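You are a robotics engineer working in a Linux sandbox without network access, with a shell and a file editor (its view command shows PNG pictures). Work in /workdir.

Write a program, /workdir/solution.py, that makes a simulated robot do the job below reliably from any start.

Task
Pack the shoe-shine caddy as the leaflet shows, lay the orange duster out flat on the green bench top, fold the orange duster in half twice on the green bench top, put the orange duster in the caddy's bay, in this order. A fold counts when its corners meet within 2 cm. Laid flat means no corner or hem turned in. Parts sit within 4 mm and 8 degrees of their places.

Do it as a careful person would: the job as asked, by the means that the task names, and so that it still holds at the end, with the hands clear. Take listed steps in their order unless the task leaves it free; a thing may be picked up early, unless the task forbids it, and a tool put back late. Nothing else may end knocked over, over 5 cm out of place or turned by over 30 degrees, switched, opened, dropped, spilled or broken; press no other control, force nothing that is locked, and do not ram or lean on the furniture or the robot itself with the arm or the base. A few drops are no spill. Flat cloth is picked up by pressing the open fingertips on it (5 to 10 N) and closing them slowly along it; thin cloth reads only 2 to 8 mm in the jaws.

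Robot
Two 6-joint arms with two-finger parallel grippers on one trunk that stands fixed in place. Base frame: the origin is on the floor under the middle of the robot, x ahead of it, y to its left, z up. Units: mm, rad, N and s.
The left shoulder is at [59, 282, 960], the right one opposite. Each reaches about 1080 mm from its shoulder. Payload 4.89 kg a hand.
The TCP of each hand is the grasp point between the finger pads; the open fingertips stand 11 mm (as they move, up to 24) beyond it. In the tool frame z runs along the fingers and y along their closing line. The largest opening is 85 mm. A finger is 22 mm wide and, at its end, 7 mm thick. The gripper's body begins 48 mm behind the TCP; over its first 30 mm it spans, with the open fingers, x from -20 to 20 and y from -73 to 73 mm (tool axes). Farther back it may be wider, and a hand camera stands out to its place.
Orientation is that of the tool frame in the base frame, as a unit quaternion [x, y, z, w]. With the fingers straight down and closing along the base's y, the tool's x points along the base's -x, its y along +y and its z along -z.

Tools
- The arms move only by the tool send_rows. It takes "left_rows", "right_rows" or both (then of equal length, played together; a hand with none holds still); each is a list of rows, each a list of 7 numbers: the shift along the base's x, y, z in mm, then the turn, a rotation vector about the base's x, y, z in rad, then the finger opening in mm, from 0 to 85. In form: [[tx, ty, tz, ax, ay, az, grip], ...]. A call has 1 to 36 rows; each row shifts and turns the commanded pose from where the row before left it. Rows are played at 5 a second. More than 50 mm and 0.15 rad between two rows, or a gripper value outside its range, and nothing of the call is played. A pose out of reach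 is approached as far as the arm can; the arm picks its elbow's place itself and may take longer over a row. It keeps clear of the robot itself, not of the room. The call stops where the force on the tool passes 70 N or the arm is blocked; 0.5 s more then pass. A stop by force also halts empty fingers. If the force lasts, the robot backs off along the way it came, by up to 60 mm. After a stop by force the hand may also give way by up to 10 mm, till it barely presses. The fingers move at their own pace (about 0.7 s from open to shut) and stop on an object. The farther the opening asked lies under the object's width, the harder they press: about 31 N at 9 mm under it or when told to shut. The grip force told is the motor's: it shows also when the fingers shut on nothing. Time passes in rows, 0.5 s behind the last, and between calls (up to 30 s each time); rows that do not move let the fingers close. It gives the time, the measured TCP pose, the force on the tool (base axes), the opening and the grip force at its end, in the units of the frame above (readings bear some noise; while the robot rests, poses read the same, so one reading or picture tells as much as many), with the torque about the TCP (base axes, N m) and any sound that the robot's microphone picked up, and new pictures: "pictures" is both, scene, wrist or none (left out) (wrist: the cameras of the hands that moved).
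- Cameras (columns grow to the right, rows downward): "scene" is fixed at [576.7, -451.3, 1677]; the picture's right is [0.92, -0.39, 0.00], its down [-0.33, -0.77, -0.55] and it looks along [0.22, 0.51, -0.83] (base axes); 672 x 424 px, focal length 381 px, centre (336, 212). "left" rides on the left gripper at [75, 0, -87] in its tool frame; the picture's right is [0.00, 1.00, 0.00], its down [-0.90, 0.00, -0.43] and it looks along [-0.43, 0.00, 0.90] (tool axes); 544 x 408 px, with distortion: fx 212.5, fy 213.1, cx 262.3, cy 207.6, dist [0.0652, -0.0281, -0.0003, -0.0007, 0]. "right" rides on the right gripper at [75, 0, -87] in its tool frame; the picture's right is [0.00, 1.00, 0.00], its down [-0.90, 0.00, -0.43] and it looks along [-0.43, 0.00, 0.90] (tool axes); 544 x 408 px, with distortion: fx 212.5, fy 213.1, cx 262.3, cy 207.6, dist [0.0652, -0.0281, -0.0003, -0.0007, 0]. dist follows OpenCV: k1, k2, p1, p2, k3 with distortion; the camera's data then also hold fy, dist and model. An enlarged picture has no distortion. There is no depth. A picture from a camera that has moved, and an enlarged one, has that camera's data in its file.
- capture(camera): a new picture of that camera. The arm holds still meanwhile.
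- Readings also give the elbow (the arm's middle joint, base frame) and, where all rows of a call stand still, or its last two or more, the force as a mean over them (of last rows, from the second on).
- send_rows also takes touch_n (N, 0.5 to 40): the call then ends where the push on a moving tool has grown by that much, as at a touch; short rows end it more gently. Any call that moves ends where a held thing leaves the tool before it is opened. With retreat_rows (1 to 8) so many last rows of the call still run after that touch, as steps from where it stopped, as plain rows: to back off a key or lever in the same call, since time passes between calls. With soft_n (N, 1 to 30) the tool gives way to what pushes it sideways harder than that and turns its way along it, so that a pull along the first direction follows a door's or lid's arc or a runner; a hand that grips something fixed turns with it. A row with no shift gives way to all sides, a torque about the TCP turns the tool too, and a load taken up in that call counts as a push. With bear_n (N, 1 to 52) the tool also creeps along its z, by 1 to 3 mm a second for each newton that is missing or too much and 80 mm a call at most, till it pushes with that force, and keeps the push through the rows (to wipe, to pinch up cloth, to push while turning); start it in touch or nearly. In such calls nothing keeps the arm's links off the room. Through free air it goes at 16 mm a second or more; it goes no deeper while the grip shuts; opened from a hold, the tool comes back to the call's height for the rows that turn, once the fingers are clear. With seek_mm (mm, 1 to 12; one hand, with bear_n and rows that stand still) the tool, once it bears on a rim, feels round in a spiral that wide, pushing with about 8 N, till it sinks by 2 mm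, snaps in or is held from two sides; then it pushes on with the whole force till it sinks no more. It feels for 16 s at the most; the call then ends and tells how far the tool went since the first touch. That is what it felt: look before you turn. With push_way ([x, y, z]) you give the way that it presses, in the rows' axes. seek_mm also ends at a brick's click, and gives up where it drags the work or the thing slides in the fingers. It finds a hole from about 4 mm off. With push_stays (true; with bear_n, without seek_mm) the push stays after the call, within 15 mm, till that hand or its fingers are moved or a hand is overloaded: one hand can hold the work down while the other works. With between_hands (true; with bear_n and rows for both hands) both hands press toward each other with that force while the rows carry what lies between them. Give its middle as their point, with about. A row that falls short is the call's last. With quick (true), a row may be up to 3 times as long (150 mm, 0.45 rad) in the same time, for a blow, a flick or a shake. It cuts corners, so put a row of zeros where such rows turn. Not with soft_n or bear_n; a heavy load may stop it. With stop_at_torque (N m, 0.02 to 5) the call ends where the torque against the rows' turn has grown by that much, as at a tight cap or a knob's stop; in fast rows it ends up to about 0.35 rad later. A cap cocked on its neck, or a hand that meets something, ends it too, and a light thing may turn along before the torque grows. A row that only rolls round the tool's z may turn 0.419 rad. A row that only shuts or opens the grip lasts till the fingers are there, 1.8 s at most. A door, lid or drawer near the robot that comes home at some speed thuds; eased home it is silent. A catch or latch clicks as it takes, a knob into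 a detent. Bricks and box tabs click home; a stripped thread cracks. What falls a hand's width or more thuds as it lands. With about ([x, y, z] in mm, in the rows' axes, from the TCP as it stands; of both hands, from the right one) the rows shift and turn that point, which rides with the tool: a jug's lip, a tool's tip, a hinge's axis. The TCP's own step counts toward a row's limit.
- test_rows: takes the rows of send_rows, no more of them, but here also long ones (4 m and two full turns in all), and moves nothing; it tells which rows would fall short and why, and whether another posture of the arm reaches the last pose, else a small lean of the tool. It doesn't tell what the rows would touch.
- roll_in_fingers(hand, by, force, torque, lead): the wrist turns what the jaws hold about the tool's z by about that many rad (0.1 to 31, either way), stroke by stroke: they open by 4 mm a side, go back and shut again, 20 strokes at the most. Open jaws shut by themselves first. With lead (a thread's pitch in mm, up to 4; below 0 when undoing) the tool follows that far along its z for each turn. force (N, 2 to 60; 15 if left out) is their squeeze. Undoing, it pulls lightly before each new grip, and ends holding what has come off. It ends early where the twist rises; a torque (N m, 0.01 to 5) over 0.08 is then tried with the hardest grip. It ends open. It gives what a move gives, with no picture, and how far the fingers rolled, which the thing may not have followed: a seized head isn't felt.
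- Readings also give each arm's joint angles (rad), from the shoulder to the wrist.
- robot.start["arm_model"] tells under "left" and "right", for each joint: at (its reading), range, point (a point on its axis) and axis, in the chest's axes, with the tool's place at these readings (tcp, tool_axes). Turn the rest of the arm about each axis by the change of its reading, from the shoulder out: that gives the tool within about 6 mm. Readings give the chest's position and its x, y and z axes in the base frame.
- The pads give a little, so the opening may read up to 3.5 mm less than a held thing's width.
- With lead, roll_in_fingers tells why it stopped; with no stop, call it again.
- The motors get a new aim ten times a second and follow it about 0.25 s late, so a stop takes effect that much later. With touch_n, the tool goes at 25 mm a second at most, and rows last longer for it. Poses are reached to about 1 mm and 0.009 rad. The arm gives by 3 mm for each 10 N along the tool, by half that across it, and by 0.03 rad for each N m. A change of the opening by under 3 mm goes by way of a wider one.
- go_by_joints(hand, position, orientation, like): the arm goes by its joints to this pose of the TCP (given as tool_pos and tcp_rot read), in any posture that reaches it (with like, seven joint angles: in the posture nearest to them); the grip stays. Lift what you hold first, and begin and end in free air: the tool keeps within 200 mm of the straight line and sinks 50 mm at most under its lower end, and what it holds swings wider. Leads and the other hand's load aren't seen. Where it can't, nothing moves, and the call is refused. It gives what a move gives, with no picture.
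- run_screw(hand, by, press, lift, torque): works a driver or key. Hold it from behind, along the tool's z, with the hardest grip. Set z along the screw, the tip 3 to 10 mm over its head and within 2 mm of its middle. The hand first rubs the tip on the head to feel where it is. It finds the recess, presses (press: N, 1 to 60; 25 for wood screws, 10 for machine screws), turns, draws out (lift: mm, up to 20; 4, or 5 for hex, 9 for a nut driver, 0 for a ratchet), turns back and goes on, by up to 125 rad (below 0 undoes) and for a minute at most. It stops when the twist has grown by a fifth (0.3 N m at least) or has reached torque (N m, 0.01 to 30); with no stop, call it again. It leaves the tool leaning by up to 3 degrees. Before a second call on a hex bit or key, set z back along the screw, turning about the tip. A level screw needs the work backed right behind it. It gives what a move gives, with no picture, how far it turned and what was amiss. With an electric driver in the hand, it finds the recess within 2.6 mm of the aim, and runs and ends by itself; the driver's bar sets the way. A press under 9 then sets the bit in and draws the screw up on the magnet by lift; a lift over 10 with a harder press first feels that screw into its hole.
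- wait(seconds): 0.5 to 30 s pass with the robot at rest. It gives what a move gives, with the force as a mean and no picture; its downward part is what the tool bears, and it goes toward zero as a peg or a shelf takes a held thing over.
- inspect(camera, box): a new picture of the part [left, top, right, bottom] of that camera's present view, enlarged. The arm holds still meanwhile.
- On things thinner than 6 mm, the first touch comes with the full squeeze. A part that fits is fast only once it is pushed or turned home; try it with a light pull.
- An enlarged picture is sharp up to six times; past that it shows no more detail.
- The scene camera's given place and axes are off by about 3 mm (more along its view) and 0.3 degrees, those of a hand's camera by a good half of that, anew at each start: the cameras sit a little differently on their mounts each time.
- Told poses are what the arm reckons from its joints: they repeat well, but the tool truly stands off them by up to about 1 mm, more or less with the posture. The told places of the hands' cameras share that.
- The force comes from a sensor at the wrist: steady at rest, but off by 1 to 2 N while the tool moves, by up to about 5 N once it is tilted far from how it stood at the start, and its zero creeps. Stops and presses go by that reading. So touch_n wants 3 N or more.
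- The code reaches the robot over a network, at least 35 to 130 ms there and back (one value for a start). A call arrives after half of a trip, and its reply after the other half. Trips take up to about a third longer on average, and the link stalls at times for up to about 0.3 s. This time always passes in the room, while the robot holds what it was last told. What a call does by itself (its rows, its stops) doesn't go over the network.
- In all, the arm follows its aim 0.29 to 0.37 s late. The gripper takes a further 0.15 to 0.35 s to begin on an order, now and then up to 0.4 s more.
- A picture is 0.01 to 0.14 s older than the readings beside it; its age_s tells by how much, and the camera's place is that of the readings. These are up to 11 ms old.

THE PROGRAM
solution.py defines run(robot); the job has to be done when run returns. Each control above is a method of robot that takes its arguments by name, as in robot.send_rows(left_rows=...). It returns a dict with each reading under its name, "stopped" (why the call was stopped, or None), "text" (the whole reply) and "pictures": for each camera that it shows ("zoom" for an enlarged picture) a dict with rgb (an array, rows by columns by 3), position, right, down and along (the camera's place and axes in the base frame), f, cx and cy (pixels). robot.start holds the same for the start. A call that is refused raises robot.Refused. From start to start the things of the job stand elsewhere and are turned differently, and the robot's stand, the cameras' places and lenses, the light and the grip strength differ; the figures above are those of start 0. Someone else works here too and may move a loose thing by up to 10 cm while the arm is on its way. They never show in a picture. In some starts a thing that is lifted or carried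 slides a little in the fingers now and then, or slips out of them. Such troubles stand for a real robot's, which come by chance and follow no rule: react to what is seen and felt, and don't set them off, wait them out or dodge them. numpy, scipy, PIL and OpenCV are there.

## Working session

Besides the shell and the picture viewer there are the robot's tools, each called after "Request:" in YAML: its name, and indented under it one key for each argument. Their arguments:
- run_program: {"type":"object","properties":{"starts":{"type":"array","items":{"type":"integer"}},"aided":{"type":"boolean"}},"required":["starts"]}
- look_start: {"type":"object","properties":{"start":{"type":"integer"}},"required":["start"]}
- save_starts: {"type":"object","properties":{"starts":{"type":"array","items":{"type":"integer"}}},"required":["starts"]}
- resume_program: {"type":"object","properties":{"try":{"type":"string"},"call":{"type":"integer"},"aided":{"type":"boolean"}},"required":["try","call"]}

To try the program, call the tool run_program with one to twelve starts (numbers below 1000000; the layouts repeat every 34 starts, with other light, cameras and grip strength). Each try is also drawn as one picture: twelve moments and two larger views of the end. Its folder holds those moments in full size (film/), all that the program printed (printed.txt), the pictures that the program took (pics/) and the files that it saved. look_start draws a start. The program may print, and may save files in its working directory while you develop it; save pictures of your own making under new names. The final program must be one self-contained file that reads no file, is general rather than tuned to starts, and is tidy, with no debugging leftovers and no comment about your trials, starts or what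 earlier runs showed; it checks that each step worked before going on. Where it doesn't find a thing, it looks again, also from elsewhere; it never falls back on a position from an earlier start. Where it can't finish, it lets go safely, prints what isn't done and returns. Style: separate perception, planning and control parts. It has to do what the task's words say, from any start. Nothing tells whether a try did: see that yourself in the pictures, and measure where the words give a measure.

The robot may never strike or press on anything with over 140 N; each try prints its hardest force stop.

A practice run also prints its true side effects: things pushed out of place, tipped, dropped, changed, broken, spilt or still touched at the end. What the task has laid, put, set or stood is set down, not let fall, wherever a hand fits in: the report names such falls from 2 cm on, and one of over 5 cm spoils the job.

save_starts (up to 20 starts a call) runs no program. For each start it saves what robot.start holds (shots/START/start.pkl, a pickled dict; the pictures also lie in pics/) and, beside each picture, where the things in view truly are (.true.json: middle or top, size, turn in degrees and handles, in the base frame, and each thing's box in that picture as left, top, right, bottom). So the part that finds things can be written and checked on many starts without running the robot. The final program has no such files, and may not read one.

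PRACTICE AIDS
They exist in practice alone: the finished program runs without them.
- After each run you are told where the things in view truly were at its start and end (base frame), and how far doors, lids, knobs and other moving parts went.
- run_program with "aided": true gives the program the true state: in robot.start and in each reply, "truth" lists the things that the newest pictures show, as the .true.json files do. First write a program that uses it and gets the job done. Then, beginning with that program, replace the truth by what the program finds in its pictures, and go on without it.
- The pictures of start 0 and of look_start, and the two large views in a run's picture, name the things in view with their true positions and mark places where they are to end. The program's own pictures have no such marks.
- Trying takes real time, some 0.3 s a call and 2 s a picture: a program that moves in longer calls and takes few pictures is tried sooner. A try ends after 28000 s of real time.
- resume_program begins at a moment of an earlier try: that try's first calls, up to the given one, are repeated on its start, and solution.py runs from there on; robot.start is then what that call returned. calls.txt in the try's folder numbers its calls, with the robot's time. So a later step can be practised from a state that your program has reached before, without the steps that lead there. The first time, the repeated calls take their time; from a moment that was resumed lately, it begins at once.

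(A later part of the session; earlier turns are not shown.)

```bash
cd /workdir; cat src/a_head.py src/b_geom.py src/b_shapes.py
```

```text
"""Pack the shoe-shine caddy, spread the duster, fold it twice and put it in the bay.

Layout of this file: known shapes, geometry, perception, planning, control, the job.
Lengths are in mm, angles in rad, all in the robot's base frame unless said otherwise.
"""
import itertools
from dataclasses import dataclass, field, replace
from functools import cached_property, lru_cache, partial

import cv2
import numpy as np
from scipy import ndimage, optimize
from scipy.spatial.transform import Rotation

HANDS = ("left", "right")
UP = np.array([0.0, 0.0, 1.0])
DOWN = [0, 0, -1]
BENCH_Z = 740.0


# ======================================================================================
# Geometry
# ======================================================================================

FINGERS_DOWN = np.diag([-1.0, 1.0, -1.0, 1.0])


def other(hand):
    return HANDS[1 - HANDS.index(hand)]


def unit(v):
    v = np.asarray(v, float)
    return v / max(np.linalg.norm(v), 1e-9)


def heading(angle):
    return np.array([np.cos(angle), np.sin(angle)])


def angle_of(v):
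    return float(np.arctan2(v[1], v[0]))


def left_of(v):
    return np.array([-v[1], v[0]])


def wrap(angle, period=2 * np.pi):
    return (angle + period / 2) % period - period / 2


def at(xy, z):
    return np.array([xy[0], xy[1], z], float)


def turn2(angle):
    c, s = np.cos(angle), np.sin(angle)
    return np.array([[c, -s], [s, c]])


def frame_at(pos=(0, 0, 0), yaw=0.0, turn=(0, 0, 0)):
    """A frame as a 4 x 4 matrix: turned by yaw, then by the rotation vector turn."""
    frame = np.eye(4)
    frame[:2, :2] = turn2(yaw)
    frame[:3, :3] = cv2.Rodrigues(np.array(turn, float))[0] @ frame[:3, :3]
    frame[:3, 3] = pos
    return frame


def out_of(frame, points):
    return np.asarray(points, float) @ frame[:3, :3].T + frame[:3, 3]


def into(frame, points):
    return (np.asarray(points, float) - frame[:3, 3]) @ frame[:3, :3]


def yaw_of(frame):
    return angle_of(frame[:2, 0])


def tilt_of(frame):
    return float(np.arccos(np.clip(frame[2, 2], -1, 1)))


def nudged(frame, x, y, yaw=0.0):
    """The frame shifted along the bench and turned about the vertical through its origin."""
    turned = frame_at(frame[:3, 3] + [x, y, 0], yaw)
    turned[:3, :3] = turned[:3, :3] @ frame[:3, :3]
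    return turned


@dataclass(frozen=True)
class Prism:
    """An upright prism over a rounded rectangle, in the frame of the thing it belongs to."""
    half_length: float
    half_width: float
    low: float
    high: float
    rounding: float = 0.0
    middle: tuple = (0.0, 0.0)

    @staticmethod
    def disc(radius, low, high, middle=(0.0, 0.0)):
        return Prism(radius, radius, low, high, radius, middle)

    @staticmethod
    def box(xs, ys, zs):
        return Prism(np.ptp(xs) / 2, np.ptp(ys) / 2, *zs, 0.0, (np.mean(xs), np.mean(ys)))

    @cached_property
    def core(self):
        return np.array([self.half_length, self.half_width]) - self.rounding

    def rim(self, z):
        count = 32 if self.rounding else 4
        ways = heading((np.arange(count) + 0.5) * 2 * np.pi / count).T
        return np.c_[self.middle + ways * self.rounding + np.sign(ways) * self.core, np.full(count, z)]

    @property
    def corners(self):
        return np.vstack([self.rim(self.low), self.rim(self.high)])

    def grown(self, by):
        return Prism(self.half_length + by, self.half_width + by, self.low - by, self.high + by,
                     self.rounding and self.rounding + by, self.middle)

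    def side_distance(self, points):
        x, y = (np.abs(points[..., i] - self.middle[i]) - self.core[i] for i in (0, 1))
        return np.hypot(np.maximum(x, 0), np.maximum(y, 0)) + np.minimum(np.maximum(x, y), 0) - self.rounding

    def distance(self, points):
        side = self.side_distance(points)
        upright = np.maximum(self.low - points[..., 2], points[..., 2] - self.high)
        return (np.hypot(np.maximum(side, 0), np.maximum(upright, 0))
                + np.minimum(np.maximum(side, upright), 0))


def skin(piece, spacing):
    """Points over a prism's surface."""
    halves = (piece.half_length, piece.half_width)
    xs, ys, zs = [np.linspace(a, b, 2 + int((b - a) / spacing)) for a, b in
                  [(-half, half) for half in halves] + [(piece.low, piece.high)]]
    points = np.stack(np.meshgrid(xs, ys, zs), -1).reshape(-1, 3)
    outer = np.any(np.abs(points[:, :2]) >= halves, 1) | np.isin(points[:, 2], (piece.low, piece.high))
    points = points[outer]
    if piece.rounding == piece.half_length:
        radius = np.maximum(np.linalg.norm(points[:, :2], axis=1, keepdims=True), piece.rounding)
        points[:, :2] *= piece.rounding / radius
    return points + at(piece.middle, 0)


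@dataclass(frozen=True, eq=False)
class Pose:
    """A pose of the TCP: turned by yaw about the vertical, then leant.

    At yaw 0 the jaws close along y and the camera is on the robot's side. lean is the
    level way in which the fingers point, its length the angle from straight down.
    """
    pos: np.ndarray
    yaw: float = 0.0
    lean: np.ndarray = field(default_factory=lambda: np.zeros(2))

    @cached_property
    def frame(self):
        return frame_at(self.pos, self.yaw, (self.lean[1], -self.lean[0], 0.0)) @ FINGERS_DOWN

    @property
    def rot(self):
        return self.frame[:3, :3]

    @staticmethod
    def from_rot(pos, rot, yaw_near=0.0):
        lean = unit(rot[:2, 2]) * np.arccos(np.clip(-rot[2, 2], -1, 1))
        upright = Rotation.from_rotvec([-lean[1], lean[0], 0.0]).as_matrix() @ rot
        yaw = yaw_near + wrap(angle_of(-upright[:2, 0]) - yaw_near)
        return Pose(np.array(pos, float), yaw, lean)

    def moved(self, shift):
        return replace(self, pos=self.pos + shift)

    def at_height(self, z):
        return replace(self, pos=at(self.pos, z))

    def toward(self, other, share):
        return Pose(self.pos + share * (other.pos - self.pos),
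                    self.yaw + share * (other.yaw - self.yaw),
                    self.lean + share * (other.lean - self.lean))

    def turn_to(self, other):
        """An upper bound of the angle turned on the way to the other pose."""
        return float(np.hypot(other.yaw - self.yaw, np.linalg.norm(other.lean - self.lean)))


class View:
    """A picture with the camera that took it."""

    def __init__(self, picture, mount=np.eye(4)):
        """mount is the camera's true frame within the frame that the picture tells."""
        self.rgb = np.ascontiguousarray(picture["rgb"])
        told = frame_at(picture["position"])
        told[:3, :3] = np.array([picture[k] for k in ("right", "down", "along")]).T
        self.frame = told @ mount
        self.origin, self.axes = self.frame[:3, 3], self.frame[:3, :3].T
        self.hidden = np.zeros(self.rgb.shape[:2], np.uint8)
        self.focal = np.array([picture["f"], picture.get("fy", picture["f"])], float)
        self.centre = np.array([picture["cx"], picture["cy"]], float) - 0.5
        self.dist = np.array(picture.get("dist", np.zeros(5)), float)
        self.size = np.array(self.rgb.shape[1::-1])

    def project(self, points):
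        """Pixels of base-frame points; those out of the lens's field land far outside."""
        local = (np.asarray(points, float) - self.origin) @ self.axes.T
        depth = np.maximum(local[..., 2], 1e-3)
        x, y = local[..., 0] / depth, local[..., 1] / depth
        r2 = np.minimum(x * x + y * y, 2.6)
        k1, k2, p1, p2, k3 = self.dist
        radial = 1 + r2 * (k1 + r2 * (k2 + r2 * k3))
        x, y = np.clip(x, -5, 5), np.clip(y, -5, 5)
        bent = np.stack([x * radial + 2 * p1 * x * y + p2 * (r2 + 2 * x * x),
                         y * radial + 2 * p2 * x * y + p1 * (r2 + 2 * y * y)], -1)
        return bent * self.focal + self.centre

    def on_plane(self, pixels, z):
        """Base-frame points where the pixels' rays meet the level plane at height z."""
        pixels = np.asarray(pixels, float)
        flat = (pixels.reshape(-1, 1, 2) - self.centre) / self.focal
        flat = cv2.undistortPoints(flat, np.eye(3), self.dist).reshape(-1, 2)
        rays = np.c_[flat, np.ones(len(flat))] @ self.axes
        length = (z - self.origin[2]) / np.minimum(rays[:, 2], -1e-3)
        return (self.origin + rays * length[:, None]).reshape(pixels.shape[:-1] + (3,))

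    def sees(self, points, margin=0):
        pixels = self.project(points)
        return np.all((pixels >= margin) & (pixels <= self.size - 1 - margin), -1)

    def cover(self, mask, points):
        """Mark in a mask what the convex body with these corners covers."""
        hull = cv2.convexHull(np.round(self.project(points)).astype(np.int32))
        cv2.fillConvexPoly(mask, hull, 1)
        cv2.polylines(mask, [hull], True, 1, 5)

    def shows(self, points, hidden=None):
        columns, rows = np.moveaxis(np.clip(self.project(points), 0, self.size - 1).astype(int), -1, 0)
        return self.sees(points, 2) & ((self.hidden if hidden is None else hidden)[rows, columns] == 0)

    def sample(self, image, points):
        """The image's values at the pixels of base-frame points, arranged in two axes."""
        pixels = self.project(points).astype(np.float32)
        return cv2.remap(image, pixels[..., 0], pixels[..., 1], cv2.INTER_LINEAR)


class Grid:
    """A level raster over the base frame: rows run along x, columns along y."""

    def __init__(self, low, high, step):
        self.low, self.step = np.array(low, float), step
        self.shape = tuple(np.ceil((np.array(high) - self.low) / step).astype(int))

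    def points(self, z):
        xy = self.place(np.stack(np.indices(self.shape), -1))
        return np.dstack([xy, np.full(self.shape, float(z))])

    def place(self, cells):
        return self.low + np.asarray(cells, float) * self.step

    def cell(self, xy):
        return (np.asarray(xy, float)[..., :2] - self.low) / self.step

    def read(self, image, xy, outside=0.0):
        cells = np.moveaxis(self.cell(xy), -1, 0)
        return ndimage.map_coordinates(image.astype(np.float32), cells, order=1, cval=outside)



# ======================================================================================
# Known shapes and colours
# ======================================================================================

# Brightness, red over green and blue over green: logarithms, counted from the bench's.
COLOURS = {
    "green": (0.0, 0.0, 0.0), "wood": (0.42, 0.32, -0.08), "cream": (0.65, 0.23, 0.15),
    "black": (-1.15, 0.27, 0.17), "brown": (-0.45, 0.82, -0.38), "red": (-0.55, 1.35, 0.14),
    "blue": (-0.45, -0.12, 0.70), "orange": (-0.05, 0.98, -0.72),
}
# Sides in the shade are lit by the bench or the caddy.
SHADED = {"green": (-0.9, -0.05, -0.08), "wood": (-0.6, 0.48, -0.38), "cream": (0.25, 0.24, 0.0),
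          "black": (-1.8, 0.03, 0.0), "brown": (-1.07, 0.7, -0.45)}
METAL = (0.4, 0.24, 0.17)  # where it does not mirror what it lies on


@dataclass(frozen=True)
class Kind:
    """A kind of part. Its frame is in the middle of its foot; the last piece is its top."""
    name: str
    colours: tuple
    size: tuple
    pieces: tuple
    grips: tuple  # heights over the foot that the fingertips may reach down to
    holes: tuple  # in the caddy's frame
    band: tuple = ()  # the heights between which it has another colour than its own, and that colour

    @property
    def cap(self):
        return self.pieces[-1]

    @property
    def round(self):
        return self.cap.half_length == self.cap.half_width

    @property
    def foot(self):
        length, width = np.array(self.size) / 2
        return Prism(length, width, 0.0, self.cap.high, width * self.round)

    @property
    def middle(self):
        return self.cap.high / 2 * UP

    def coat(self, colour):
        """The part roughly, as prisms of one colour each."""
        low, high, second = self.band or (0, 0, None)
        layers = ((0, low, colour), (low, high, second), (high, self.cap.high, colour))
        return [(replace(self.foot, low=a, high=b), paint) for a, b, paint in layers if b > a]

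    @property
    def bulk(self):
        """Prisms that enclose the part, each from the foot up."""
        if self is not DAUBER:
            return [replace(self.foot, high=self.cap.high + 1)]
        return [replace(self.foot, high=self.cap.low + 1), Prism.disc(self.cap.rounding + 0.6, 0, self.cap.high + 1)]

    def width_at(self, grip):
        return 2 * max(piece.half_width for piece in self.bulk if piece.high > grip)


BRUSH = Kind("buffing brush", ("black", "brown"), (95, 30),
             (Prism(47.3, 15, 0, 17, 1.5), Prism(46.5, 14, 20, 35, 3.5)), (14, 19), ((157, 55), (157, -55)))
POT = Kind("cream pot", ("blue", "red"), (36, 36),
           (Prism.disc(16.5, 0.5, 10), Prism.disc(17.3, 10, 28), Prism.disc(17.7, 35, 46.5)), (22, 33),
           ((102, 86), (102, -86)), (10, 28, "cream"))
DAUBER = Kind("dauber", ("black", "brown", "cream"), (24, 24),
              (Prism.disc(12, 0, 15), Prism.disc(12, 34, 39), Prism.disc(10.2, 40, 55.3)), (30, 42),
              ((102, 40), (102, 0), (102, -40)), (39, 55.3, "wood"))
TIN = Kind("wax tin", ("black", "brown", "cream"), (52, 52),
           (Prism.disc(25.5, 0, 15), Prism.disc(26, 16, 25.5)), (13,), ((35, 72), (35, 0), (35, -72)),
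           (0, 15, "metal"))
LEAFLET_ORDER = (BRUSH, POT, DAUBER, TIN)
BRUSH_ON_ITS_SIDE = Kind("buffing brush", (), (95, 35), (Prism(47.3, 17.5, 0, 29.5, 2),), (9,), ())

# The caddy's frame is in the middle of its foot, x running from the bay to the holes.
CADDY_FLOOR, CADDY_TOP = 12.0, 22.0
HOLE_PLAY = 1.0
HOLE_BLOCK = Prism.box((-1, 185), (-120, 120), (0, CADDY_TOP))
BAY_BLOCK = Prism.box((-185, -1), (-120, 120), (0, 36))
BAY = Prism.box((-178, -8), (-113, 113), (0, CADDY_FLOOR))
BAY_WALLS = tuple(Prism.box(xs, ys, (0, 36)) for xs, ys in (
    ((-185, -178), (-120, 120)), ((-8, -1), (-120, 120)),
    ((-185, -1), (-120, -113)), ((-185, -1), (113, 120))))

# The room's frame is at the front right corner of the bench top.
FAR = 3000.0
BENCH_SIZE = np.array([710.0, 1390.0])
BENCH_TOP = Prism.box((-FAR, FAR), (-FAR, FAR), (-FAR, 0))
WALLS = (Prism.box((-FAR, FAR), (-FAR, -130), (0, FAR)), Prism.box((BENCH_SIZE[0], FAR), (-FAR, FAR), (0, FAR)))
WALL_SHELF = Prism.box((-FAR, -265), (-FAR, 12), (640, FAR))
LEAFLET_WIDTH, LEAFLET_SLOPE = 420.0, 0.48

DUSTER_SIDE = 270.0

FINGER_HALF = 11.0


def fingertip(width):
    """How far the fingertips stand beyond the TCP."""
    return float(np.interp(width, (0, 28, 40, 56, 70, 85), (24, 23.5, 22.3, 20, 16.5, 11)))


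def finger_pieces(width):
    """The fingers and the palm, in the tool frame."""
    tip, pad = fingertip(width), width / 2
    one_side = ((11, (pad, pad + 7), (tip - 37, tip)), (11, (pad, pad + 14), (tip - 38, tip - 7)),
                (14, (pad + 2, pad + 31), (tip - 57, tip - 38)), (19.5, (8, pad + 12), (-90, tip - 46)),
                (9, (pad + 12, max(pad + 29, 62)), (-92, tip - 57)))
    return [Prism.box((-half, half), side * np.array(ys), zs)
            for half, ys, zs in one_side for side in (-1, 1)] + [Prism.box((-18, 18), (-38, 38), (-100, -44))]


WRIST_PIECES = (Prism.disc(38, -230, -92), Prism.box((58, 98), (-15, 15), (-124, -78)),
                Prism.box((-58, -33), (-19, 19), (-129, -78)))
# The whole hand more roughly, with z running from the fingers to the wrist.
HAND_BULK = (Prism.box((-14, 14), (-42, 42), (-24, 15)), Prism.box((-20, 20), (-64, 64), (15, 92)),
             Prism.disc(42, 78, 230), Prism.box((-98, 58), (-19, 19), (78, 129)))
TRUNK = (np.eye(4), Prism.box((-200, 130), (-480, 480), (0, 960)))
CAMERA_IN_TOOL = np.array([75.0, 0.0, -87.0])
```

```bash
cd /workdir; cat src/c2_things.py src/g_control.py
```

```text
# ======================================================================================
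# Perception: the bench, the caddy, the leaflet and the parts
# ======================================================================================

@dataclass(eq=False)
class Part:
    kind: Kind
    colour: str
    frame: np.ndarray = None  # None while it is not known where the part is
    hole: tuple = None
    last: np.ndarray = None  # where it was when it was lost from sight
    relayed: bool = False
    packed: bool = False

    @property
    def name(self):
        return f"{self.colour} {self.kind.name}"

    def lose(self, near):
        self.frame, self.last = None, np.array(near[:2])


@dataclass
class Scene:
    """What is known of the things on the bench."""
    parts: list
    caddy: np.ndarray = None
    bench: np.ndarray = None  # its front right corner
    leaflet: list = field(default_factory=list)

    @property
    def loose(self):
        return [part for part in self.parts if not part.packed]

    @property
    def packed(self):
        return [part for part in self.parts if part.packed]

    @property
    def missing(self):
        return {part for part in self.loose if part.frame is None}

    def on_bench(self, xy, margin=0.0):
        return np.all((xy > self.bench + margin) & (xy < self.bench + BENCH_SIZE - margin), -1)

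    def floor_at(self, xy):
        """The height of what a thing would rest on there: the bay's floor, the block with the holes or the bench."""
        point = into(self.caddy, at(xy, 0))
        return BENCH_Z + sum(piece.high for piece in (BAY, HOLE_BLOCK) if piece.side_distance(point) < 0)

    def side_of(self, xy):
        """1 to the caddy's left, -1 to its right, 0 in line with it."""
        y = into(self.caddy, at(xy, 0))[1]
        return np.sign(y) * (abs(y) > BAY_BLOCK.half_width)

    def seat(self, part):
        """The frame of a part that sits in its hole."""
        return self.caddy @ frame_at(at(part.hole, CADDY_FLOOR), np.pi / 2)

    def frame_of(self, part):
        return self.seat(part) if part.packed else part.frame

    def is_seated(self, part, frame):
        off = np.linalg.inv(self.seat(part)) @ frame
        askew = 0.0 if part.kind.round else abs(wrap(yaw_of(off), np.pi))
        return np.linalg.norm(out_of(off, part.kind.middle) - part.kind.middle) < 3.5 and max(tilt_of(off), askew) < 0.1

    def things(self, but=None):
        """What stands on the bench, as frames with prisms."""
        things = list(self.leaflet)
        if self.caddy is not None:
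            things += [(self.caddy, piece) for piece in (HOLE_BLOCK, BAY, *BAY_WALLS)]
        for part in self.parts:
            if part is not but and self.frame_of(part) is not None:
                things += [(self.frame_of(part), piece) for piece in part.kind.bulk]
        return things

    def room(self):
        """The bench, the walls and the shelf; till the bench is found, as near as they can be."""
        if self.bench is None:
            return [(frame_at(BENCH_Z * UP), BENCH_TOP), (frame_at((FAR, -495, BENCH_Z)), WALL_SHELF)]
        return [(frame_at(at(self.bench, BENCH_Z)), piece) for piece in (BENCH_TOP, WALL_SHELF, *WALLS)]


def largest_patch(mask):
    labels, count = ndimage.label(mask)
    return labels == 1 + np.bincount(labels.ravel())[1:].argmax() if count else mask


def green_area(sights, grid):
    """The part of the bench that the sights show, with all that stands on it."""
    maps = [colour_map([sight], grid.points(BENCH_Z), "green") for sight in sights]
    green = largest_patch(ndimage.binary_opening(np.fmax.reduce(maps) > 0.6, iterations=2))
    area = np.zeros(grid.shape, np.uint8)
    if green.any():
        cv2.fillConvexPoly(area, cv2.convexHull(np.argwhere(green)[:, ::-1].astype(np.int32)), 1)
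    return area > 0


def find_bench(sights):
    """The bench's front right corner."""
    grid = Grid((100, -1000), (1500, 1100), 4.0)
    cells = np.argwhere(green_area(sights, grid))
    return grid.place(np.percentile(cells, 0.3, axis=0)) if len(cells) else None


def find_caddy(sight, scene):
    """The caddy's frame and the share of its outlines that the sight bears out."""
    grid = Grid((100, -800), (1400, 900), 5.0)
    wood, green = (colour_map([sight], grid.points(BENCH_Z + CADDY_TOP), colour) for colour in ("wood", "green"))
    whole = Prism(185, 120, 0, 0)
    score, xy, yaw = search_shape(wood - green, grid, whole, np.arange(0, np.pi, np.pi / 36), green_area([sight], grid))
    if score < 0.85:
        return None, 0.0
    frames = [frame_at(at(xy, BENCH_Z), wrap(yaw + turn)) for turn in (0, np.pi)]
    return fit_caddy(sight, replace(scene, caddy=max(frames, key=partial(dots_shown, sight))), (12.0, 8.0, 5.0, 3.0))


def dots_shown(sight, caddy):
    """How much of the tins' and pots' holes is dark, if the caddy stands so."""
    floors = np.array([Prism.disc(7, 0, 0, hole).rim(CADDY_FLOOR) for hole in (*TIN.holes, *POT.holes)])
    return np.nansum([colour_map([sight], out_of(caddy, floors), colour) for colour in ("black", "brown", "red", "blue")])


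def read_dots(sights, scene):
    """Give each part the hole whose floor bears its colour."""
    patch = np.stack(np.indices((5, 5)), -1) * 2.0 - 4.0
    for kind in LEAFLET_ORDER:
        parts = [part for part in scene.parts if part.kind is kind]
        floors = [out_of(scene.caddy, np.dstack([patch + hole, np.full((5, 5), CADDY_FLOOR)]))
                  for hole in kind.holes]
        votes = [[sum(np.nansum(colour_map([sight], floor, part.colour)) for sight in sights)
                  for floor in floors] for part in parts]
        for i, j in zip(*optimize.linear_sum_assignment(votes, maximize=True)):
            parts[i].hole = kind.holes[j]


def find_leaflet(sight, scene):
    """The leaflet and its stand as obstacles, from the line along which it meets the bench."""
    grid = Grid(scene.bench + 10, scene.bench + BENCH_SIZE - 10, 3.0)
    white = largest_patch(ndimage.binary_opening(colour_map([sight], grid.points(BENCH_Z), "cream") > 0.5))
    columns = np.flatnonzero(white.any(0))
    if len(columns) * grid.step < 200:
        return []
    front = grid.place(np.c_[white.argmax(0)[columns], columns])
    foot = max((front[np.abs((front - a) @ left_of(unit(b - a))) < 4]
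                for a, b in itertools.combinations(front[::8], 2)), key=len)
    _, way, _ = fit_line(foot)
    half = max(np.ptp(foot @ way) / 2, LEAFLET_WIDTH - np.ptp(foot @ way) / 2) + 3
    frame = frame_at(at((foot[0] + foot[-1]) / 2, BENCH_Z), angle_of(way) - np.pi / 2)
    return [(frame @ frame_at(turn=(0, LEAFLET_SLOPE, 0)), Prism.box((0, 90), (-half, half), (0, 305))),
            (frame, Prism.box((95, 200), (-half, half), (0, 170)))]


def hole_rims():
    rims = []
    for kind in LEAFLET_ORDER:
        foot = kind.foot
        length, width = foot.half_length + HOLE_PLAY, foot.half_width + HOLE_PLAY
        for hole in kind.holes:
            shape = Prism.disc(width, 0, 0, hole) if kind.round else Prism(width, length, 0, 0, 0, hole)
            rims.append(shape.rim(CADDY_TOP))
    return rims


def fit_caddy(sight, scene, reaches=(4.0, 2.5, 1.5)):
    for part in scene.packed:
        sight.cover(sight.hidden, out_of(scene.seat(part), part.kind.foot.corners))
    values, found = fit_outlines([sight], lambda values, _: nudged(scene.caddy, *values), (8, 8, 0.05),
                                 (HOLE_BLOCK, BAY_BLOCK), hole_rims(), reaches)
    return nudged(scene.caddy, *values), found


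def fit_mount(sights, caddy):
    """How a hand's camera truly sits, from several sights of the caddy; also the caddy's frame."""
    def frame_for(values, sight):
        seen = sight.frame @ frame_at(values[3:6], turn=values[6:])
        return sight.frame @ np.linalg.inv(seen) @ nudged(caddy, *values[:3])

    values, found = fit_outlines(sights, frame_for, (8, 8, 0.05, 2, 2, 3, 0.003, 0.003, 0.003),
                                 (HOLE_BLOCK, BAY_BLOCK), hole_rims(), (6.0, 4.0, 2.5, 1.5, 1.5))
    return frame_at(values[3:6], turn=values[6:]), nudged(caddy, *values[:3]), found


def fit_part(sights, kind, frame):
    values, found = fit_outlines(sights, lambda values, _: nudged(frame, *values),
                                 (6, 6, 1e-4 if kind.round and not tilt_of(frame) else 0.15), kind.pieces)
    return nudged(frame, *values), found


def side_misfits(sights, frame):
    """How ill each colour of dauber fits the side of the dauber at this frame; None where no side shows."""
    points = out_of(frame, np.array([Prism.disc(9.5, 0, 0).rim(z) for z in range(4, 36, 3)]))
    tones = []
    for sight in sights:
        hidden = sight.hidden.copy()
        sight.cover(hidden, out_of(frame, DAUBER.cap.corners))
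        tones += list(sight.sample(sight.tones, points)[sight.shows(points, hidden)])
    if len(tones) < 30:
        return None
    return {colour: np.linalg.norm((np.median(tones, 0) - SHADED[colour]) / (0.5, 0.2, 0.2))
            for colour in DAUBER.colours}


def find_parts(sights, scene):
    """Look for the loose parts whose place is not known, the large ones first."""
    grid = Grid(scene.bench, scene.bench + BENCH_SIZE, 2.0)

    def find_top(kind, colour):
        points = grid.points(BENCH_Z + kind.cap.high)
        low = grid.points(BENCH_Z + 10)
        free = np.all([piece.distance(into(frame, low)) > 6 for frame, piece in scene.things()] + others, 0)
        shown = top_map(sights, points, colour)
        if kind is TIN:
            shown = np.where(np.isnan(shown), shown, ndimage.grey_closing(np.nan_to_num(shown), 5))
        yaws = [0.0] if kind.round else np.arange(0, np.pi, np.pi / 24)
        score, xy, yaw = search_shape(shown, grid, kind.cap, yaws, free)
        if score < 0.55:
            return None
        near = sorted(sights, key=lambda sight: np.linalg.norm(sight.origin[:2] - xy))[:3]
        frame, _ = fit_part(near, kind, frame_at(at(xy, BENCH_Z), yaw))
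        others.append(kind.foot.distance(into(frame, low)) > 6)
        return frame

    others = [scene.on_bench(grid.points(0)[..., :2], 8)]
    for kind in (BRUSH, TIN, POT):
        for part in scene.loose:
            if part.kind is kind and part.frame is None:
                part.frame = find_top(kind, part.colour)
    daubers = [part for part in scene.loose if part.kind is DAUBER and part.frame is None]
    frames = [frame for frame in (find_top(DAUBER, "wood") for _ in daubers) if frame is not None]
    judged = [(frame, misfits) for frame in frames if (misfits := side_misfits(sights, frame))]
    table = np.reshape([[misfits[part.colour] for part in daubers] for _, misfits in judged], (len(judged), len(daubers)))
    for i, j in zip(*optimize.linear_sum_assignment(table)):
        if table[i, j] < min(judged[i][1].values()) + 1.0:
            daubers[j].frame = judged[i][0]


def top_shown(sight, kind, frame):
    """How much of a part's top hides the bench at this frame; None where the sight does not reach it."""
    top = kind.middle if tilt_of(frame) else 2 * kind.middle
    shares = np.array([0.15, 0.4, 0.85])[:, None, None] * (0.6 if tilt_of(frame) else 1.0)
    bare = colour_map([sight], out_of(frame, kind.cap.rim(0) * shares + top), "green")
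    return 1 - float(np.nanmean(bare)) if np.isfinite(bare).mean() > 0.6 else None


def fit_held(sight, kind, pose, hold):
    """How a part sits in the jaws now, given as its frame in the tool frame, as hold is."""
    def fit_from(first):
        def slid(values):
            return frame_at(first + values[:3], turn=(0, values[3], 0)) @ hold

        values, found = fit_outlines([sight], lambda values, _: pose.frame @ slid(values),
                                     (2, 0.4, 1, 0.015), kind.pieces, reaches=(3.0, 2.0, 1.5))
        return slid(values), found - 0.004 * np.linalg.norm(first)

    return max((fit_from(np.array([x, 0.0, 0.0])) for x in (0, -3, 3)), key=lambda fit: fit[1])

# ======================================================================================
# Control
# ======================================================================================

class Trouble(Exception):
    """A step that did not go as planned."""


class NoWay(Trouble):
    """A move that was not begun, as nothing clear leads there."""


class Hands:
    """Moves the two hands along straight lines between poses and keeps their readings."""

    ROWS_A_CALL = 36

    def __init__(self, robot):
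        self.robot = robot
        self.reading = robot.start
        self.arms = {hand: Arm(robot.start, hand) for hand in HANDS}
        self.mounts = {}
        self.opening = {hand: 0.0 if self.squeeze(hand) > 5 else min(self.width(hand), 85.0)
                        for hand in HANDS}

    def pose(self, hand):
        return self.arms[hand].pose_from(self.reading, hand)

    def width(self, hand):
        return self.reading[hand + "_gripper_width"]

    def squeeze(self, hand):
        return self.reading[hand + "_gripper_force"]

    def force(self, hand):
        return np.array(self.reading.get(hand + "_mean force", self.reading[hand + "_force"]))

    def send(self, rows, **options):
        """Play rows given by hand; tells why the robot stopped, or None."""
        count = len(next(iter(rows.values())))
        for first in range(0, count, self.ROWS_A_CALL):
            part = {hand + "_rows": np.round(some[first:first + self.ROWS_A_CALL], 4).tolist()
                    for hand, some in rows.items()}
            self.reading = self.robot.send_rows(**part, **options)
            for hand in rows:
                self.opening[hand] = part[hand + "_rows"][-1][6]
            if self.reading["stopped"]:
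                return self.reading["stopped"]
        return None

    def rows_along(self, paths, opening, step, rest):
        """Rows that take each hand through its poses, all hands in step."""
        poses = {hand: [self.pose(hand)] for hand in paths}
        for goals in zip(*paths.values()):
            legs = {hand: (poses[hand][-1], goal) for hand, goal in zip(paths, goals)}
            count = max(max(np.linalg.norm(b.pos - a.pos) / step, a.turn_to(b) / 0.14)
                        for a, b in legs.values())
            count = max(1, int(np.ceil(count)))
            for hand, (a, b) in legs.items():
                poses[hand] += [a.toward(b, (i + 1) / count) for i in range(count)]
        rows = {}
        for hand, line in poses.items():
            grip = opening.get(hand, self.opening[hand])
            line = line + [line[-1]] * rest
            rows[hand] = np.array([[*(b.pos - a.pos), *Rotation.from_matrix(b.rot @ a.rot.T).as_rotvec(), grip]
                                   for a, b in zip(line, line[1:])])
        return rows

    def move(self, paths, opening=None, step=48.0, rest=0, **options):
        """Go through the poses given by hand; tells why the robot stopped, or None."""
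        return self.send(self.rows_along(paths, opening or {}, step, rest), **options)

    def work_jaws(self, openings, **options):
        """Go through the openings given by hand, standing still."""
        return self.send({hand: np.array([[0, 0, 0, 0, 0, 0, w] for w in widths], float)
                          for hand, widths in openings.items()}, **options)

    def sight(self, hand, box=None):
        """What a hand's camera shows, all of it or a box enlarged."""
        if box is None:
            picture = self.robot.capture(camera=hand)["pictures"][hand]
        else:
            picture = self.robot.inspect(camera=hand, box=[int(v) for v in box])["pictures"]["zoom"]
        sight = Sight(picture, self.mounts.get(hand, np.eye(4)))
        for piece in finger_pieces(self.width(hand)):
            sight.cover(sight.hidden, out_of(self.pose(hand).frame, piece.corners))
        return sight

    def close_up(self, hand, points):
        """An enlarged sight that takes in these points."""
        lens = self.robot.start["pictures"][hand]
        start = self.arms[hand].pose_from(self.robot.start, hand)
        view = View(lens)
        pixels = view.project(out_of(start.frame, into(self.pose(hand).frame, points)))
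        low, high = np.clip([pixels.min(0), pixels.max(0)], 0, view.size)
        size = view.size * np.clip(((high - low) / view.size).max(), 0.2, 1.0)
        corner = np.clip((low + high - size) / 2, 0, view.size - size)
        return self.sight(hand, [*corner, *(corner + size)])
```

```bash
cd /workdir; cat src/j_cloth.py; cat exp/dev.py exp/pk.py exp/cl.py exp/drop.py
```

```text
# ======================================================================================
# The job: the duster
# ======================================================================================

class ClothHands:
    """What the hands do with cloth: pinch, carry, release, wipe and pat."""

    def __init__(self, place):
        self.place, self.hands, self.arms = place, place.hands, place.arms
        self.misses = dict.fromkeys(HANDS, 0)  # pinches in a row that each hand has lost

    def press_down(self, openings, force, **options):
        for _ in range(3):
            self.hands.work_jaws({hand: [opening] * 4 for hand, opening in openings.items()},
                                 bear_n=force, push_way=DOWN, **options)
            if min(self.hands.force(hand)[2] for hand in openings) > 0.6 * force:
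                break

    def set_on(self, handling):
        """Bring the fingertips down on the cloth, and press."""
        hands, grips = self.hands, handling.grips
        openings = {hand: pinch.opening for hand, pinch in handling.pinches.items()}
        self.place.bring({hand: hover(self.arms[hand], grip) for hand, grip in grips.items()}, max(openings.values()))
        hands.move({hand: [grip.moved(25 * UP)] for hand, grip in grips.items()}, opening=openings)
        hands.move({hand: [grip.moved(3 * UP)] for hand, grip in grips.items()}, step=8, touch_n=10)
        self.press_down(openings, handling.force)

    def slide_jaws(self, handling, last, step):
        """Change the openings while pressing down. The inner fingertips stay where they are."""
        count = 1 + int(min(abs(pinch.opening - last) for pinch in handling.pinches.values()) / step)
        rows = {}
        for hand, pinch in handling.pinches.items():
            widths = np.linspace(pinch.opening, last, count)
            rows[hand] = np.array([[*pinch.inward * (a - b) / 2, fingertip(b) - fingertip(a),
                                    *left_of(pinch.inward) * (pinch.roll(a) - pinch.roll(b)), 0, b]
                                   for a, b in zip(widths, widths[1:])])
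        self.hands.send(rows, bear_n=handling.force, push_way=DOWN)

    def take(self, handling):
        """Press the open fingertips on the cloth and close them along it."""
        hands, grips = self.hands, handling.grips
        note("plan", None, handling)
        self.set_on(handling)
        self.slide_jaws(handling, 9.0, 3.3)
        hands.work_jaws({hand: [0] for hand in grips})
        for _ in range(3):
            if min(hands.squeeze(hand) for hand in grips) < 12:
                hands.send({hand: np.tile([0, 0, 0.4, 0, 0, 0, 0], (4, 1)) for hand in grips})
        note("pinched", None, handling)
        self.check_hold(grips)

    def stroke(self, handling):
        if handling:
            self.set_on(handling)
            self.slide_jaws(handling, STROKE["wide"], 6.0)
            self.draw_back(handling.grips)

    def stroke_on(self, rims, outward, z=CLOTH_Z):
        """Stroke out what the hands have just let go."""
        self.stroke(plan_strokes(self.arms, self.place.scene, rims, outward, {hand: self.hands.pose(hand) for hand in rims}, z))

    def stroke_out(self, rim, outward, depth, z=CLOTH_Z):
        """Stroke out a flap that falls short of a point of the rim by so much."""
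        for back in (0,) if depth < 27 else (min(2 * depth - 45, 35), 0):
            near = {hand: self.hands.pose(hand) for hand in HANDS}
            self.stroke(plan_stroke(self.arms, self.place.scene, rim - back * outward, outward, z, near))

    def holds(self, hand):
        return self.hands.opening[hand] == 0 and self.hands.width(hand) > 0.8

    def check_hold(self, hands):
        empty = [hand for hand in hands if not self.holds(hand)]
        for hand in empty:
            self.misses[hand] += 1
        if empty:
            raise Trouble("it is not in the jaws")

    def carry(self, paths, step=35):
        try:
            self.place.follow(paths, step=step, rest=2)
        finally:
            self.check_hold(paths)

    def draw_back(self, hands):
        """Draw the fingers back along themselves."""
        poses = {hand: self.hands.pose(hand) for hand in hands}
        self.hands.move({hand: [pose.moved(-50 * pose.rot[:, 2])] for hand, pose in poses.items()}, step=17)

    def release(self, hands):
        self.hands.work_jaws({hand: [27, 27] for hand in hands})
        self.draw_back(hands)

    def unpinch(self, handling):
        """Open the jaws as they were closed, so that the ruck between them lies down again, and lift them."""
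        hands, rows = self.hands, {}
        for hand, pinch in handling.pinches.items():
            inward = turn2(hands.pose(hand).yaw - handling.grips[hand].yaw) @ pinch.inward
            rows[hand] = np.array([[*-inward * pinch.opening / 8, 0, 0, 0, 0, share * pinch.opening]
                                   for share in (0.3, 0.55, 0.8, 1.05)])
        hands.send(rows)
        hands.move({hand: [hands.pose(hand).moved(30 * UP)] for hand in rows}, step=15)
        for hand in rows:
            self.place.rise(hand, 60)

    def let_go(self, site):
        """Set down whatever the jaws still hold, and lift the hands clear."""
        hands = self.hands
        if holding := [hand for hand in HANDS if self.holds(hand)]:
            hand = max(holding, key=hands.width)
            hands.work_jaws({other(hand): [40, 40]})
            if hands.pose(hand).pos[2] > BENCH_Z + 70:
                self.place.rise(other(hand), 60)
                self.place.park(other(hand))
                hands.move({hand: plan_lowering(self.arms, self.place.scene, site, hand, hands.pose(hand))}, step=35, rest=2)
        hands.work_jaws({hand: [40, 40] for hand in HANDS})
        for hand in HANDS:
            if hands.pose(hand).pos[2] < BENCH_Z + 100:
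                self.place.rise(hand, 80)


class Folder:
    """Lays the duster flat, folds it twice and puts it in the bay."""

    ROUNDS, SPREADS = 5, 24

    def __init__(self, place):
        self.place, self.hands, self.scene, self.arms = place, place.hands, place.scene, place.arms
        self.cloth = ClothHands(place)
        self.expected = out_of(self.scene.caddy, (-30, 290, 0))[:2]
        self.site = None

    def look(self, thickness=2.0):
        """Find the duster, first where it should be."""
        spots = [self.expected] + [out_of(self.scene.caddy, (x, y, 0))[:2] for x, y in
                                   ((-30, 290), (-30, -290), (-60, 0), (-30, 560), (220, 400), (-30, -480), (220, -380))]
        for spot in spots:
            for distance in (420, 490):
                hand = self.place.nearer_hand(spot)
                aim = spot + 0.1 * distance * unit(self.arms[hand].base[:2] - spot)
                sights = self.place.look(hand, aim, distance) or self.place.look(other(hand), aim, distance)
                duster = find_duster(sights[0], self.scene, self.scene.floor_at(spot) + thickness) if sights else None
                if duster is None:
                    break
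                self.expected = spot = duster.middle
                if duster.whole or distance > 420:
                    note("seen", None, duster)
                    return duster
        raise Trouble("the duster is not to be seen")

    def recover(self, trouble):
        print(f"duster: {trouble}; looking again")
        self.cloth.let_go(self.site)

    def stretch(self, yaws, station):
        """Draw the hands apart till the cloth between them is taut; gives their span then."""
        hands, site = self.hands, self.site
        across = at(left_of(heading(site.yaw)), 0)

        def span():
            return (tip_of(hands.pose("left")) - tip_of(hands.pose("right"))) @ across

        def pull():
            return (hands.force("right") - hands.force("left")) @ across / 2

        slack = pull()
        for _ in range(6):
            paths = site.paths(self.arms, yaws, min(span() + 90, 375), [station])
            if span() > 370 or not paths_are_clear(self.arms, self.scene, paths, 0):
                break
            hands.move(paths, step=2.5, touch_n=3)
            hands.work_jaws({hand: [0, 0, 0] for hand in HANDS})
            self.cloth.check_hold(HANDS)
            if pull() - slack > 1.5:
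                return span() - (pull() - slack - 1.0) / 0.6
        return span()

    def spread(self, handling):
        site, cloth = self.site, self.cloth
        cloth.take(handling)
        cloth.carry({hand: path[:1 - len(site.DRAW)] for hand, path in handling.paths.items()})
        self.expected, cloth.misses = site.middle, dict.fromkeys(HANDS, 0)
        yaws = {hand: path[-1].yaw for hand, path in handling.paths.items()}
        span = self.stretch(yaws, site.DRAW[0])
        draws = (site.paths(self.arms, yaws, width, site.DRAW) for width in np.arange(span, 90, -20))
        planned = {hand: path[-len(site.DRAW):] for hand, path in handling.paths.items()}
        cloth.carry(next((paths for paths in draws if paths_are_clear(self.arms, self.scene, paths, 30)), planned))
        outward = -heading(site.yaw)
        rims = {hand: tip_of(self.hands.pose(hand))[:2] + 42 * outward for hand in HANDS}
        cloth.release(HANDS)
        if span > 200:
            cloth.stroke_on(rims, outward)

    def move_over(self, duster):
        """Take the duster up by some spot of its edge, and draw it out over the site."""
        outline = duster.outline
        for tried, i in enumerate(self.place.chance.integers(len(outline), size=40)):
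            inward = left_of(unit(outline[(i + 12) % len(outline)] - outline[i - 12]))
            edge = outline[i] + 1.5 * max(tried - 10, 0) * inward
            pinch = Pinch(edge, inward, 50.0, z=self.scene.floor_at(edge) + 2)
            if handling := plan_move(self.arms, self.scene, self.site, pinch):
                self.cloth.take(handling)
                self.cloth.carry(handling.paths)
                self.cloth.unpinch(handling)
                self.expected = self.site.middle
                return
        raise Trouble("it can't be taken up")

    def smooth_out(self, duster):
        """Stroke out the hems and corners that are turned in on top, as the near ones always are.
        What is tucked under comes on top when the duster is turned over."""
        for _ in range(2):
            flaws = [flaw for flaw in duster.flaws if flaw.depth > FLAT] if FLAT < duster.turned_in < 30 else []
            if not flaws or not all(flaw.way @ heading(self.site.yaw) < -0.3 or duster.flap_shows(flaw)
                                    for flaw in flaws if flaw.depth > max(flaw.depth for flaw in flaws) - 1):
                break
            flaw = max(flaws, key=lambda flaw: flaw.depth - 4 * flaw.way @ heading(self.site.yaw))
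            note("flaw", None, flaw, self.site)
            for rim, depth in flaw.spots:
                if depth > 0.7 * FLAT:
                    self.cloth.stroke_out(rim, flaw.way, depth)
            duster = self.look()
        return duster

    def flatten(self):
        """Spread and wipe the duster till it lies flat; gives the plan of its first fold."""
        best, stale = 0.0, 0
        for count in range(self.SPREADS):
            duster = self.look()
            self.site = self.site or next(find_sites(self.arms, self.scene, duster.middle), None)
            if self.site is None:
                raise Trouble("there is no room to lay the duster out")
            try:
                duster = self.smooth_out(duster)
                if duster.turned_in <= FLAT + max(count - 10, 0) / 2 and (fold := plan_first_fold(self.arms, self.scene, self.site, duster)):
                    return fold
                best, stale = (duster.share, 0) if duster.share > min(best + 0.03, 0.85) else (best, stale + 1)
                spreads = list(itertools.islice(plan_spreads(self.arms, self.scene, self.site, duster, self.cloth.misses), 2))
                if spreads and stale < 4:
                    self.spread(spreads[-1 if stale == 2 else 0])
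                else:
                    best = 0.0
                    self.move_over(duster)
            except Trouble as trouble:
                self.recover(trouble)
        raise Trouble("the duster does not lie flat")

    def neaten(self, way, length, thickness):
        """Stroke out what is turned back at the side that has just been folded a way, and check the fold."""
        for last in (False, False, False, True):
            duster = self.look(thickness)
            note("neaten", None, duster, way, length, self)
            if duster.misfit(length, DUSTER_SIDE / 2) > 25:
                break
            rims, outward = duster.lanes(way)
            curls = [duster.curl(rim, outward) for rim in rims]
            if max(curls) < (20 if last else 14):
                return duster
            for rim, curl in zip(rims, curls):
                if curl >= 14 and not last:
                    self.cloth.stroke_out(rim, outward, curl, BENCH_Z + thickness)
        raise Trouble("it is not folded neatly")

    def fold_once(self, fold):
        self.cloth.take(fold)
        self.cloth.carry(fold.paths, step=25)
        self.cloth.release(HANDS)
        self.cloth.stroke_on({hand: pinch.edge + DUSTER_SIDE * pinch.inward for hand, pinch in fold.pinches.items()}, fold.way, CLOTH_Z + 1)
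        self.expected = self.expected + DUSTER_SIDE / 4 * fold.way
        return self.neaten(fold.way, DUSTER_SIDE, 4)

    def fold_again(self, duster, spine):
        """Fold the halved duster across its spine; gives how it lies then, and the way that its end was turned."""
        fold = next(plan_second_folds(self.arms, self.scene, duster, spine), None)
        if fold is None:
            raise Trouble("the second fold is out of reach")
        self.cloth.take(fold)
        self.cloth.carry(fold.paths, step=25)
        note("laid", None, fold)
        self.cloth.release(fold.paths)
        note("turned", None, fold, spine)
        self.expected = self.expected + DUSTER_SIDE / 4 * fold.way
        return self.neaten(fold.way, DUSTER_SIDE / 2, 8), fold.way

    def stow(self, duster, way, spine):
        handling = plan_stow(self.arms, self.scene, duster, way - spine)
        if handling is None:
            raise Trouble("there is no way to the bay")
        self.cloth.take(handling)
        self.cloth.carry(handling.paths, step=25)
        note("laid", None, handling)
        self.cloth.unpinch(handling)
        self.expected = out_of(self.scene.caddy, at(BAY.middle, 0))[:2]
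        duster = self.look(8)
        note("stowed", None, handling, duster, self, way, spine)

    def finish(self):
        for _ in range(self.ROUNDS):
            fold = self.flatten()
            note("flat")
            try:
                self.stow(*self.fold_again(self.fold_once(fold), -fold.way), -fold.way)
                return
            except Trouble as trouble:
                self.recover(trouble)
        raise Trouble("the duster is not folded in the bay")


# ---------------- dev helpers ----------------
import time, pickle, os
START=int(os.getcwd().split("start")[-1]) if "start" in os.getcwd() else 0
class Spy:
    """wraps the robot: logs calls, keeps truth and pictures"""
    def __init__(s,robot,verbose=True):
        s._r=robot; s.start=robot.start; s.Refused=robot.Refused; s.n=0; s.t0=time.time(); s.log=[]; s.hist=[]; s.verbose=verbose
        s.truth={t['name']:t for t in robot.start.get('truth',[])}; s.last=robot.start
    def __getattr__(s,name):
        f=getattr(s._r,name)
        def call(**k):
            r=f(**k); s.n+=1
            if 'left_tool_pos' in r: s.last=r
            s.hist.append((s.n,name,k,{a:b for a,b in r.items() if a!='pictures'}))
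            s.truth.update({t['name']:t for t in r.get('truth',[])})
            for c,p in (r.get('pictures') or {}).items(): s.log.append((s.n,c,p,r.get('truth')))
            known=('left_','right_','clock','chest','left joints allow','right joints allow')
            extra=[l for l in r['text'].split('\n') if not l.startswith(known) and 'of its own' not in l and l.strip()]
            extra=[l for l in extra if 'changed by as much' not in l and 'stops so far' not in l and 'hardest press' not in l]
            if extra and s.verbose and name not in('capture','inspect'): print('      call',s.n,name,'|'.join(extra)[:75])
            return r
        return call
    def save(s): pickle.dump(s.log,open('log.pkl','wb')); pickle.dump(s.hist,open('hist.pkl','wb'))
    def show(s,tag,*hs):
        l=s.last; print(f"[{s.n} t={l['clock']} real={time.time()-s.t0:.0f}]",tag,*[f"{h[0].upper()} {l[h+'_tool_pos']} F{l[h+'_force']} w{l[h+'_gripper_width']} gf{l[h+'_gripper_force']}" for h in hs])
    def duster(s,quiet=False):
        d=s.truth.get('orange duster')
        if d and not quiet:
            C=np.array(d['own_corners']); print('     duster own',C.astype(int).tolist(),'sides',np.linalg.norm(C-np.roll(C,-1,0),axis=1).astype(int).tolist(),'top',d['top_z'],'open',d['lies_open'])
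        return d
_logf=open('dev.txt','a',buffering=1)
import builtins
def print(*a,**k): builtins.print(*a,**k,file=_logf)
SPY=PLACE=None; STRAY=[]
np.set_printoptions(precision=1,suppress=True,linewidth=200)
def note(tag,part=None,*a):
    R=SPY; t=R.truth.get(part.name) if part else None; head=f"[{R.n} {R.last['clock']}] {tag} {part.name if part else ''}"
    if tag=='pick':
        fr,found,st=a; g=st.grasp
        print(head,f"{g.hand} pitch {g.pitch} grip {g.grip} yaw {st.pose.yaw:.2f} open {st.opening} found {found:.2f} moved",fr[:2,3]-part.frame[:2,3],'err',fr[:2,3]-t['centre'][:2] if t else None, '' if part.kind.round or not t else f"{np.degrees(wrap(yaw_of(fr)-np.radians(t['yaw']),np.pi)):.1f}")
    elif tag=='gripped': print(head,R.last[a[0]+'_gripper_width'],R.last[a[0]+'_gripper_force'],R.last[a[0]+'_force'])
    elif tag=='held':
        hold,found,st=a; g=st.grasp; pose=PLACE.hands.pose(g.hand); nom=pose.frame@g.hold; now=pose.frame@hold
        mid=np.array([0,0,part.kind.cap.high/2+.25])
        print(head,f'found {found:.2f} yaw {pose.yaw:.2f} tip {st.tip:.2f} foot shift',now[:3,3]-nom[:3,3],f'tilt {np.degrees(np.arccos(min(1,now[:3,2]@nom[:3,2]))):.1f}','true',(t['centre']-out_of(nom,mid),t['tilt']) if t else None)
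        R.extra.append((R.n,part.name,pose.frame,g.hold,PLACE.hands.mounts[g.hand],PLACE.hands.width(g.hand),t))
    elif tag=='caddy': print(head,f'found {a[1]:.2f} moved',a[0][:2,3]-PLACE.scene.caddy[:2,3],f'yaw {np.degrees(yaw_of(a[0])):.2f}')
    elif tag in('down','seek','slide'): print(head,PLACE.hands.pose(a[0]).pos-a[1].pos,R.last[a[0]+'_force'],R.last[a[0]+'_ft_torque'],(a[2] or '')[:30])
    elif tag=='surveyed': print(head,[(p.name[:3]+p.name[-3:],None if p.frame is None else np.round(np.linalg.norm(p.frame[:2,3]-R.truth[p.name]['centre'][:2]),1).item()) for p in PLACE.scene.loose if p.frame is None or np.linalg.norm(p.frame[:2,3]-R.truth[p.name]['centre'][:2])>4])
    elif tag=='stray':
        sights,xy,fr,me,fo=a; sc=PLACE.scene
        STRAY.append(dict(n=R.n,name=part.name,xy=xy,truth=t,caddy=sc.caddy,bench=sc.bench,leaflet=[(f,(p.half_length,p.half_width,p.low,p.high,p.rounding,p.middle)) for f,p in sc.leaflet],
            parts=[(p.frame,p.hole,p.packed) for p in sc.parts],sights=[{k:v for k,v in s.__dict__.items() if k not in('tones','likeness')} for s in sights])); pickle.dump(STRAY,open('stray.pkl','wb'))
        print(head,len(sights),'spot err',xy-t['centre'][:2],'true z',t['centre'][2],'tilt',t['tilt'],*(() if fr is None else('err',out_of(fr,part.kind.middle)-t['centre'],f'tilt {np.degrees(tilt_of(fr)):.0f} merit {me:.2f} found {fo:.2f}')))
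    elif tag=='trip':
        p=a[0]; print(head,p and f'{p.pick.grasp.hand} pitch {p.pick.grasp.pitch:.2f} grip {p.pick.grasp.grip:.0f} seats {p.seats} put tilt {tilt_of(p.put.frame):.1f} cost {p.cost:.0f} real {time.time()-R.t0:.0f}')
    elif tag=='left':
        c=R.truth['shoe-shine caddy']
        print(head,f'packed {part.packed} found {a[2]:.2f}',a[1][:2,3]-PLACE.scene.seat(part)[:2,3],'true in caddy',turn2(-np.radians(c['yaw']+90))@(np.array(t['centre'][:2])-c['centre'][:2])-part.hole,'foot',t['foot_top_z'][0],'tilt',t['tilt'],'caddy',c['centre'][:2],c['yaw'])
    else: print(head,*a)
def run(robot):
    global SPY,PLACE
    SPY=R=Spy(robot); PLACE=place=Workplace(R); R.extra=[]; sc=place.scene
    try:
        place.get_bearings(); x0,by=bench(R)
        print('bench err',sc.bench-[x0,by-695],'caddy err',sc.caddy[:2,3]-[x0+220,by-110],'leaflet',[(f[:2,3],round(np.degrees(yaw_of(f)),1),p.half_width) for f,p in sc.leaflet[1:]],R.truth.get('leaflet',{}).get('centre'))
        place.calibrate('right'); print('mount',place.hands.mounts['right'][:3,3],'caddy err',sc.caddy[:2,3]-[x0+220,by-110])
        Packer(place).pack()
    except Trouble as e: print('GAVE UP',e)
    finally:
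        pickle.dump(R.extra,open('extra.pkl','wb')); R.save(); print('real',time.time()-R.t0)
import os
START=int(os.getcwd().split('start')[-1]); VAR=START//34
def P(x,y,z,yaw=0,lean=(0,0)): return Pose(np.array([x,y,z],float),yaw,np.array(lean,float))
def reach(H,h,pose,way=None):
    a=H.arms[h]
    for t in np.arange(0,1.2,0.04):
        w=unit((pose.pos-a.base)[:2])
        if way is not None: w=way*np.sign(way@w)
        p=replace(pose,lean=w*t)
        if a.reaches(p): return p
    print('UNREACHABLE',h,pose); return pose
def bench(R):
    b=np.array(R.truth['green bench top']['top']); return b[0]-355,b[1]
def look(H,h,c,z=1060):
    H.move({h:[reach(H,h,P(c[0]+10,c[1],z))]},opening={h:85}); v=H.enlarged(h,[100,0,425,240]); H.robot.duster()
    x0,by=bench(H.robot); g=Grid([x0,by+14],[x0+480,by+520],1.0); im=v.sample(v.rgb,g.points(742))
    m=(orangeness(im)>0.03)&(im[...,2]<0.6*im[...,0]); m=ndimage.binary_opening(ndimage.binary_fill_holes(m))
    o=trace_outline(m,g); print('     area',int(np.sqrt(cv2.contourArea(o.astype(np.float32)))),'rect',np.round(cv2.minAreaRect(o.astype(np.float32))[1]))
    return find_corners(o)
def touch(H,h,zmax=772):
    for i in range(3):
        H.move({h:[H.pose(h).at_height(750)]},touch_n=4,step=10)
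        if H.pose(h).pos[2]<zmax: break
def pinch(H,hs,w,force=7,n=3):
    for h in hs: touch(H,h)
    H.work_jaws({h:[w,*np.linspace(w,8,n+1)[1:]] for h in hs},bear_n=force); H.robot.show('bear',*hs)
    H.work_jaws({h:[0,0] for h in hs}); H.robot.show('pinched',*hs)
def ny(a,ref=0): return ref+wrap(a-ref,np.pi)
def match(cs,p): return min(cs,key=lambda k:np.linalg.norm(k.tip-np.array(p[:2])))

RNG=np.random.default_rng(START+1000); DONE=set(); _convey=Packer.convey; _pack_part=Packer.pack_part; Packer.TRIES=6
def convey(self,part,grasp,way):
    if len(way)>1 and part not in DONE:
        DONE.add(part)
        if RNG.random()<0.5:
            H=self.hands; h=grasp.hand; rows=H.rows_along({h:way},{},30,2)[h]; k=int(len(rows)*RNG.uniform(0.25,1.0))-3; k=max(k,0)
            rows=rows[:k+4]; rows[k:,6]=min(grasp.width+14,85); H.send({h:rows}); print('DROP',part.name,H.pose(h).pos-self.scene.caddy[:3,3]); self.check_hold(part,grasp)
    _convey(self,part,grasp,way)
def pack_part(self,part):
    try: _pack_part(self,part)
    except Trouble as e: print('SKIPPED',e); self.scene.parts.remove(part)
Packer.convey=convey; Packer.pack_part=pack_part
```

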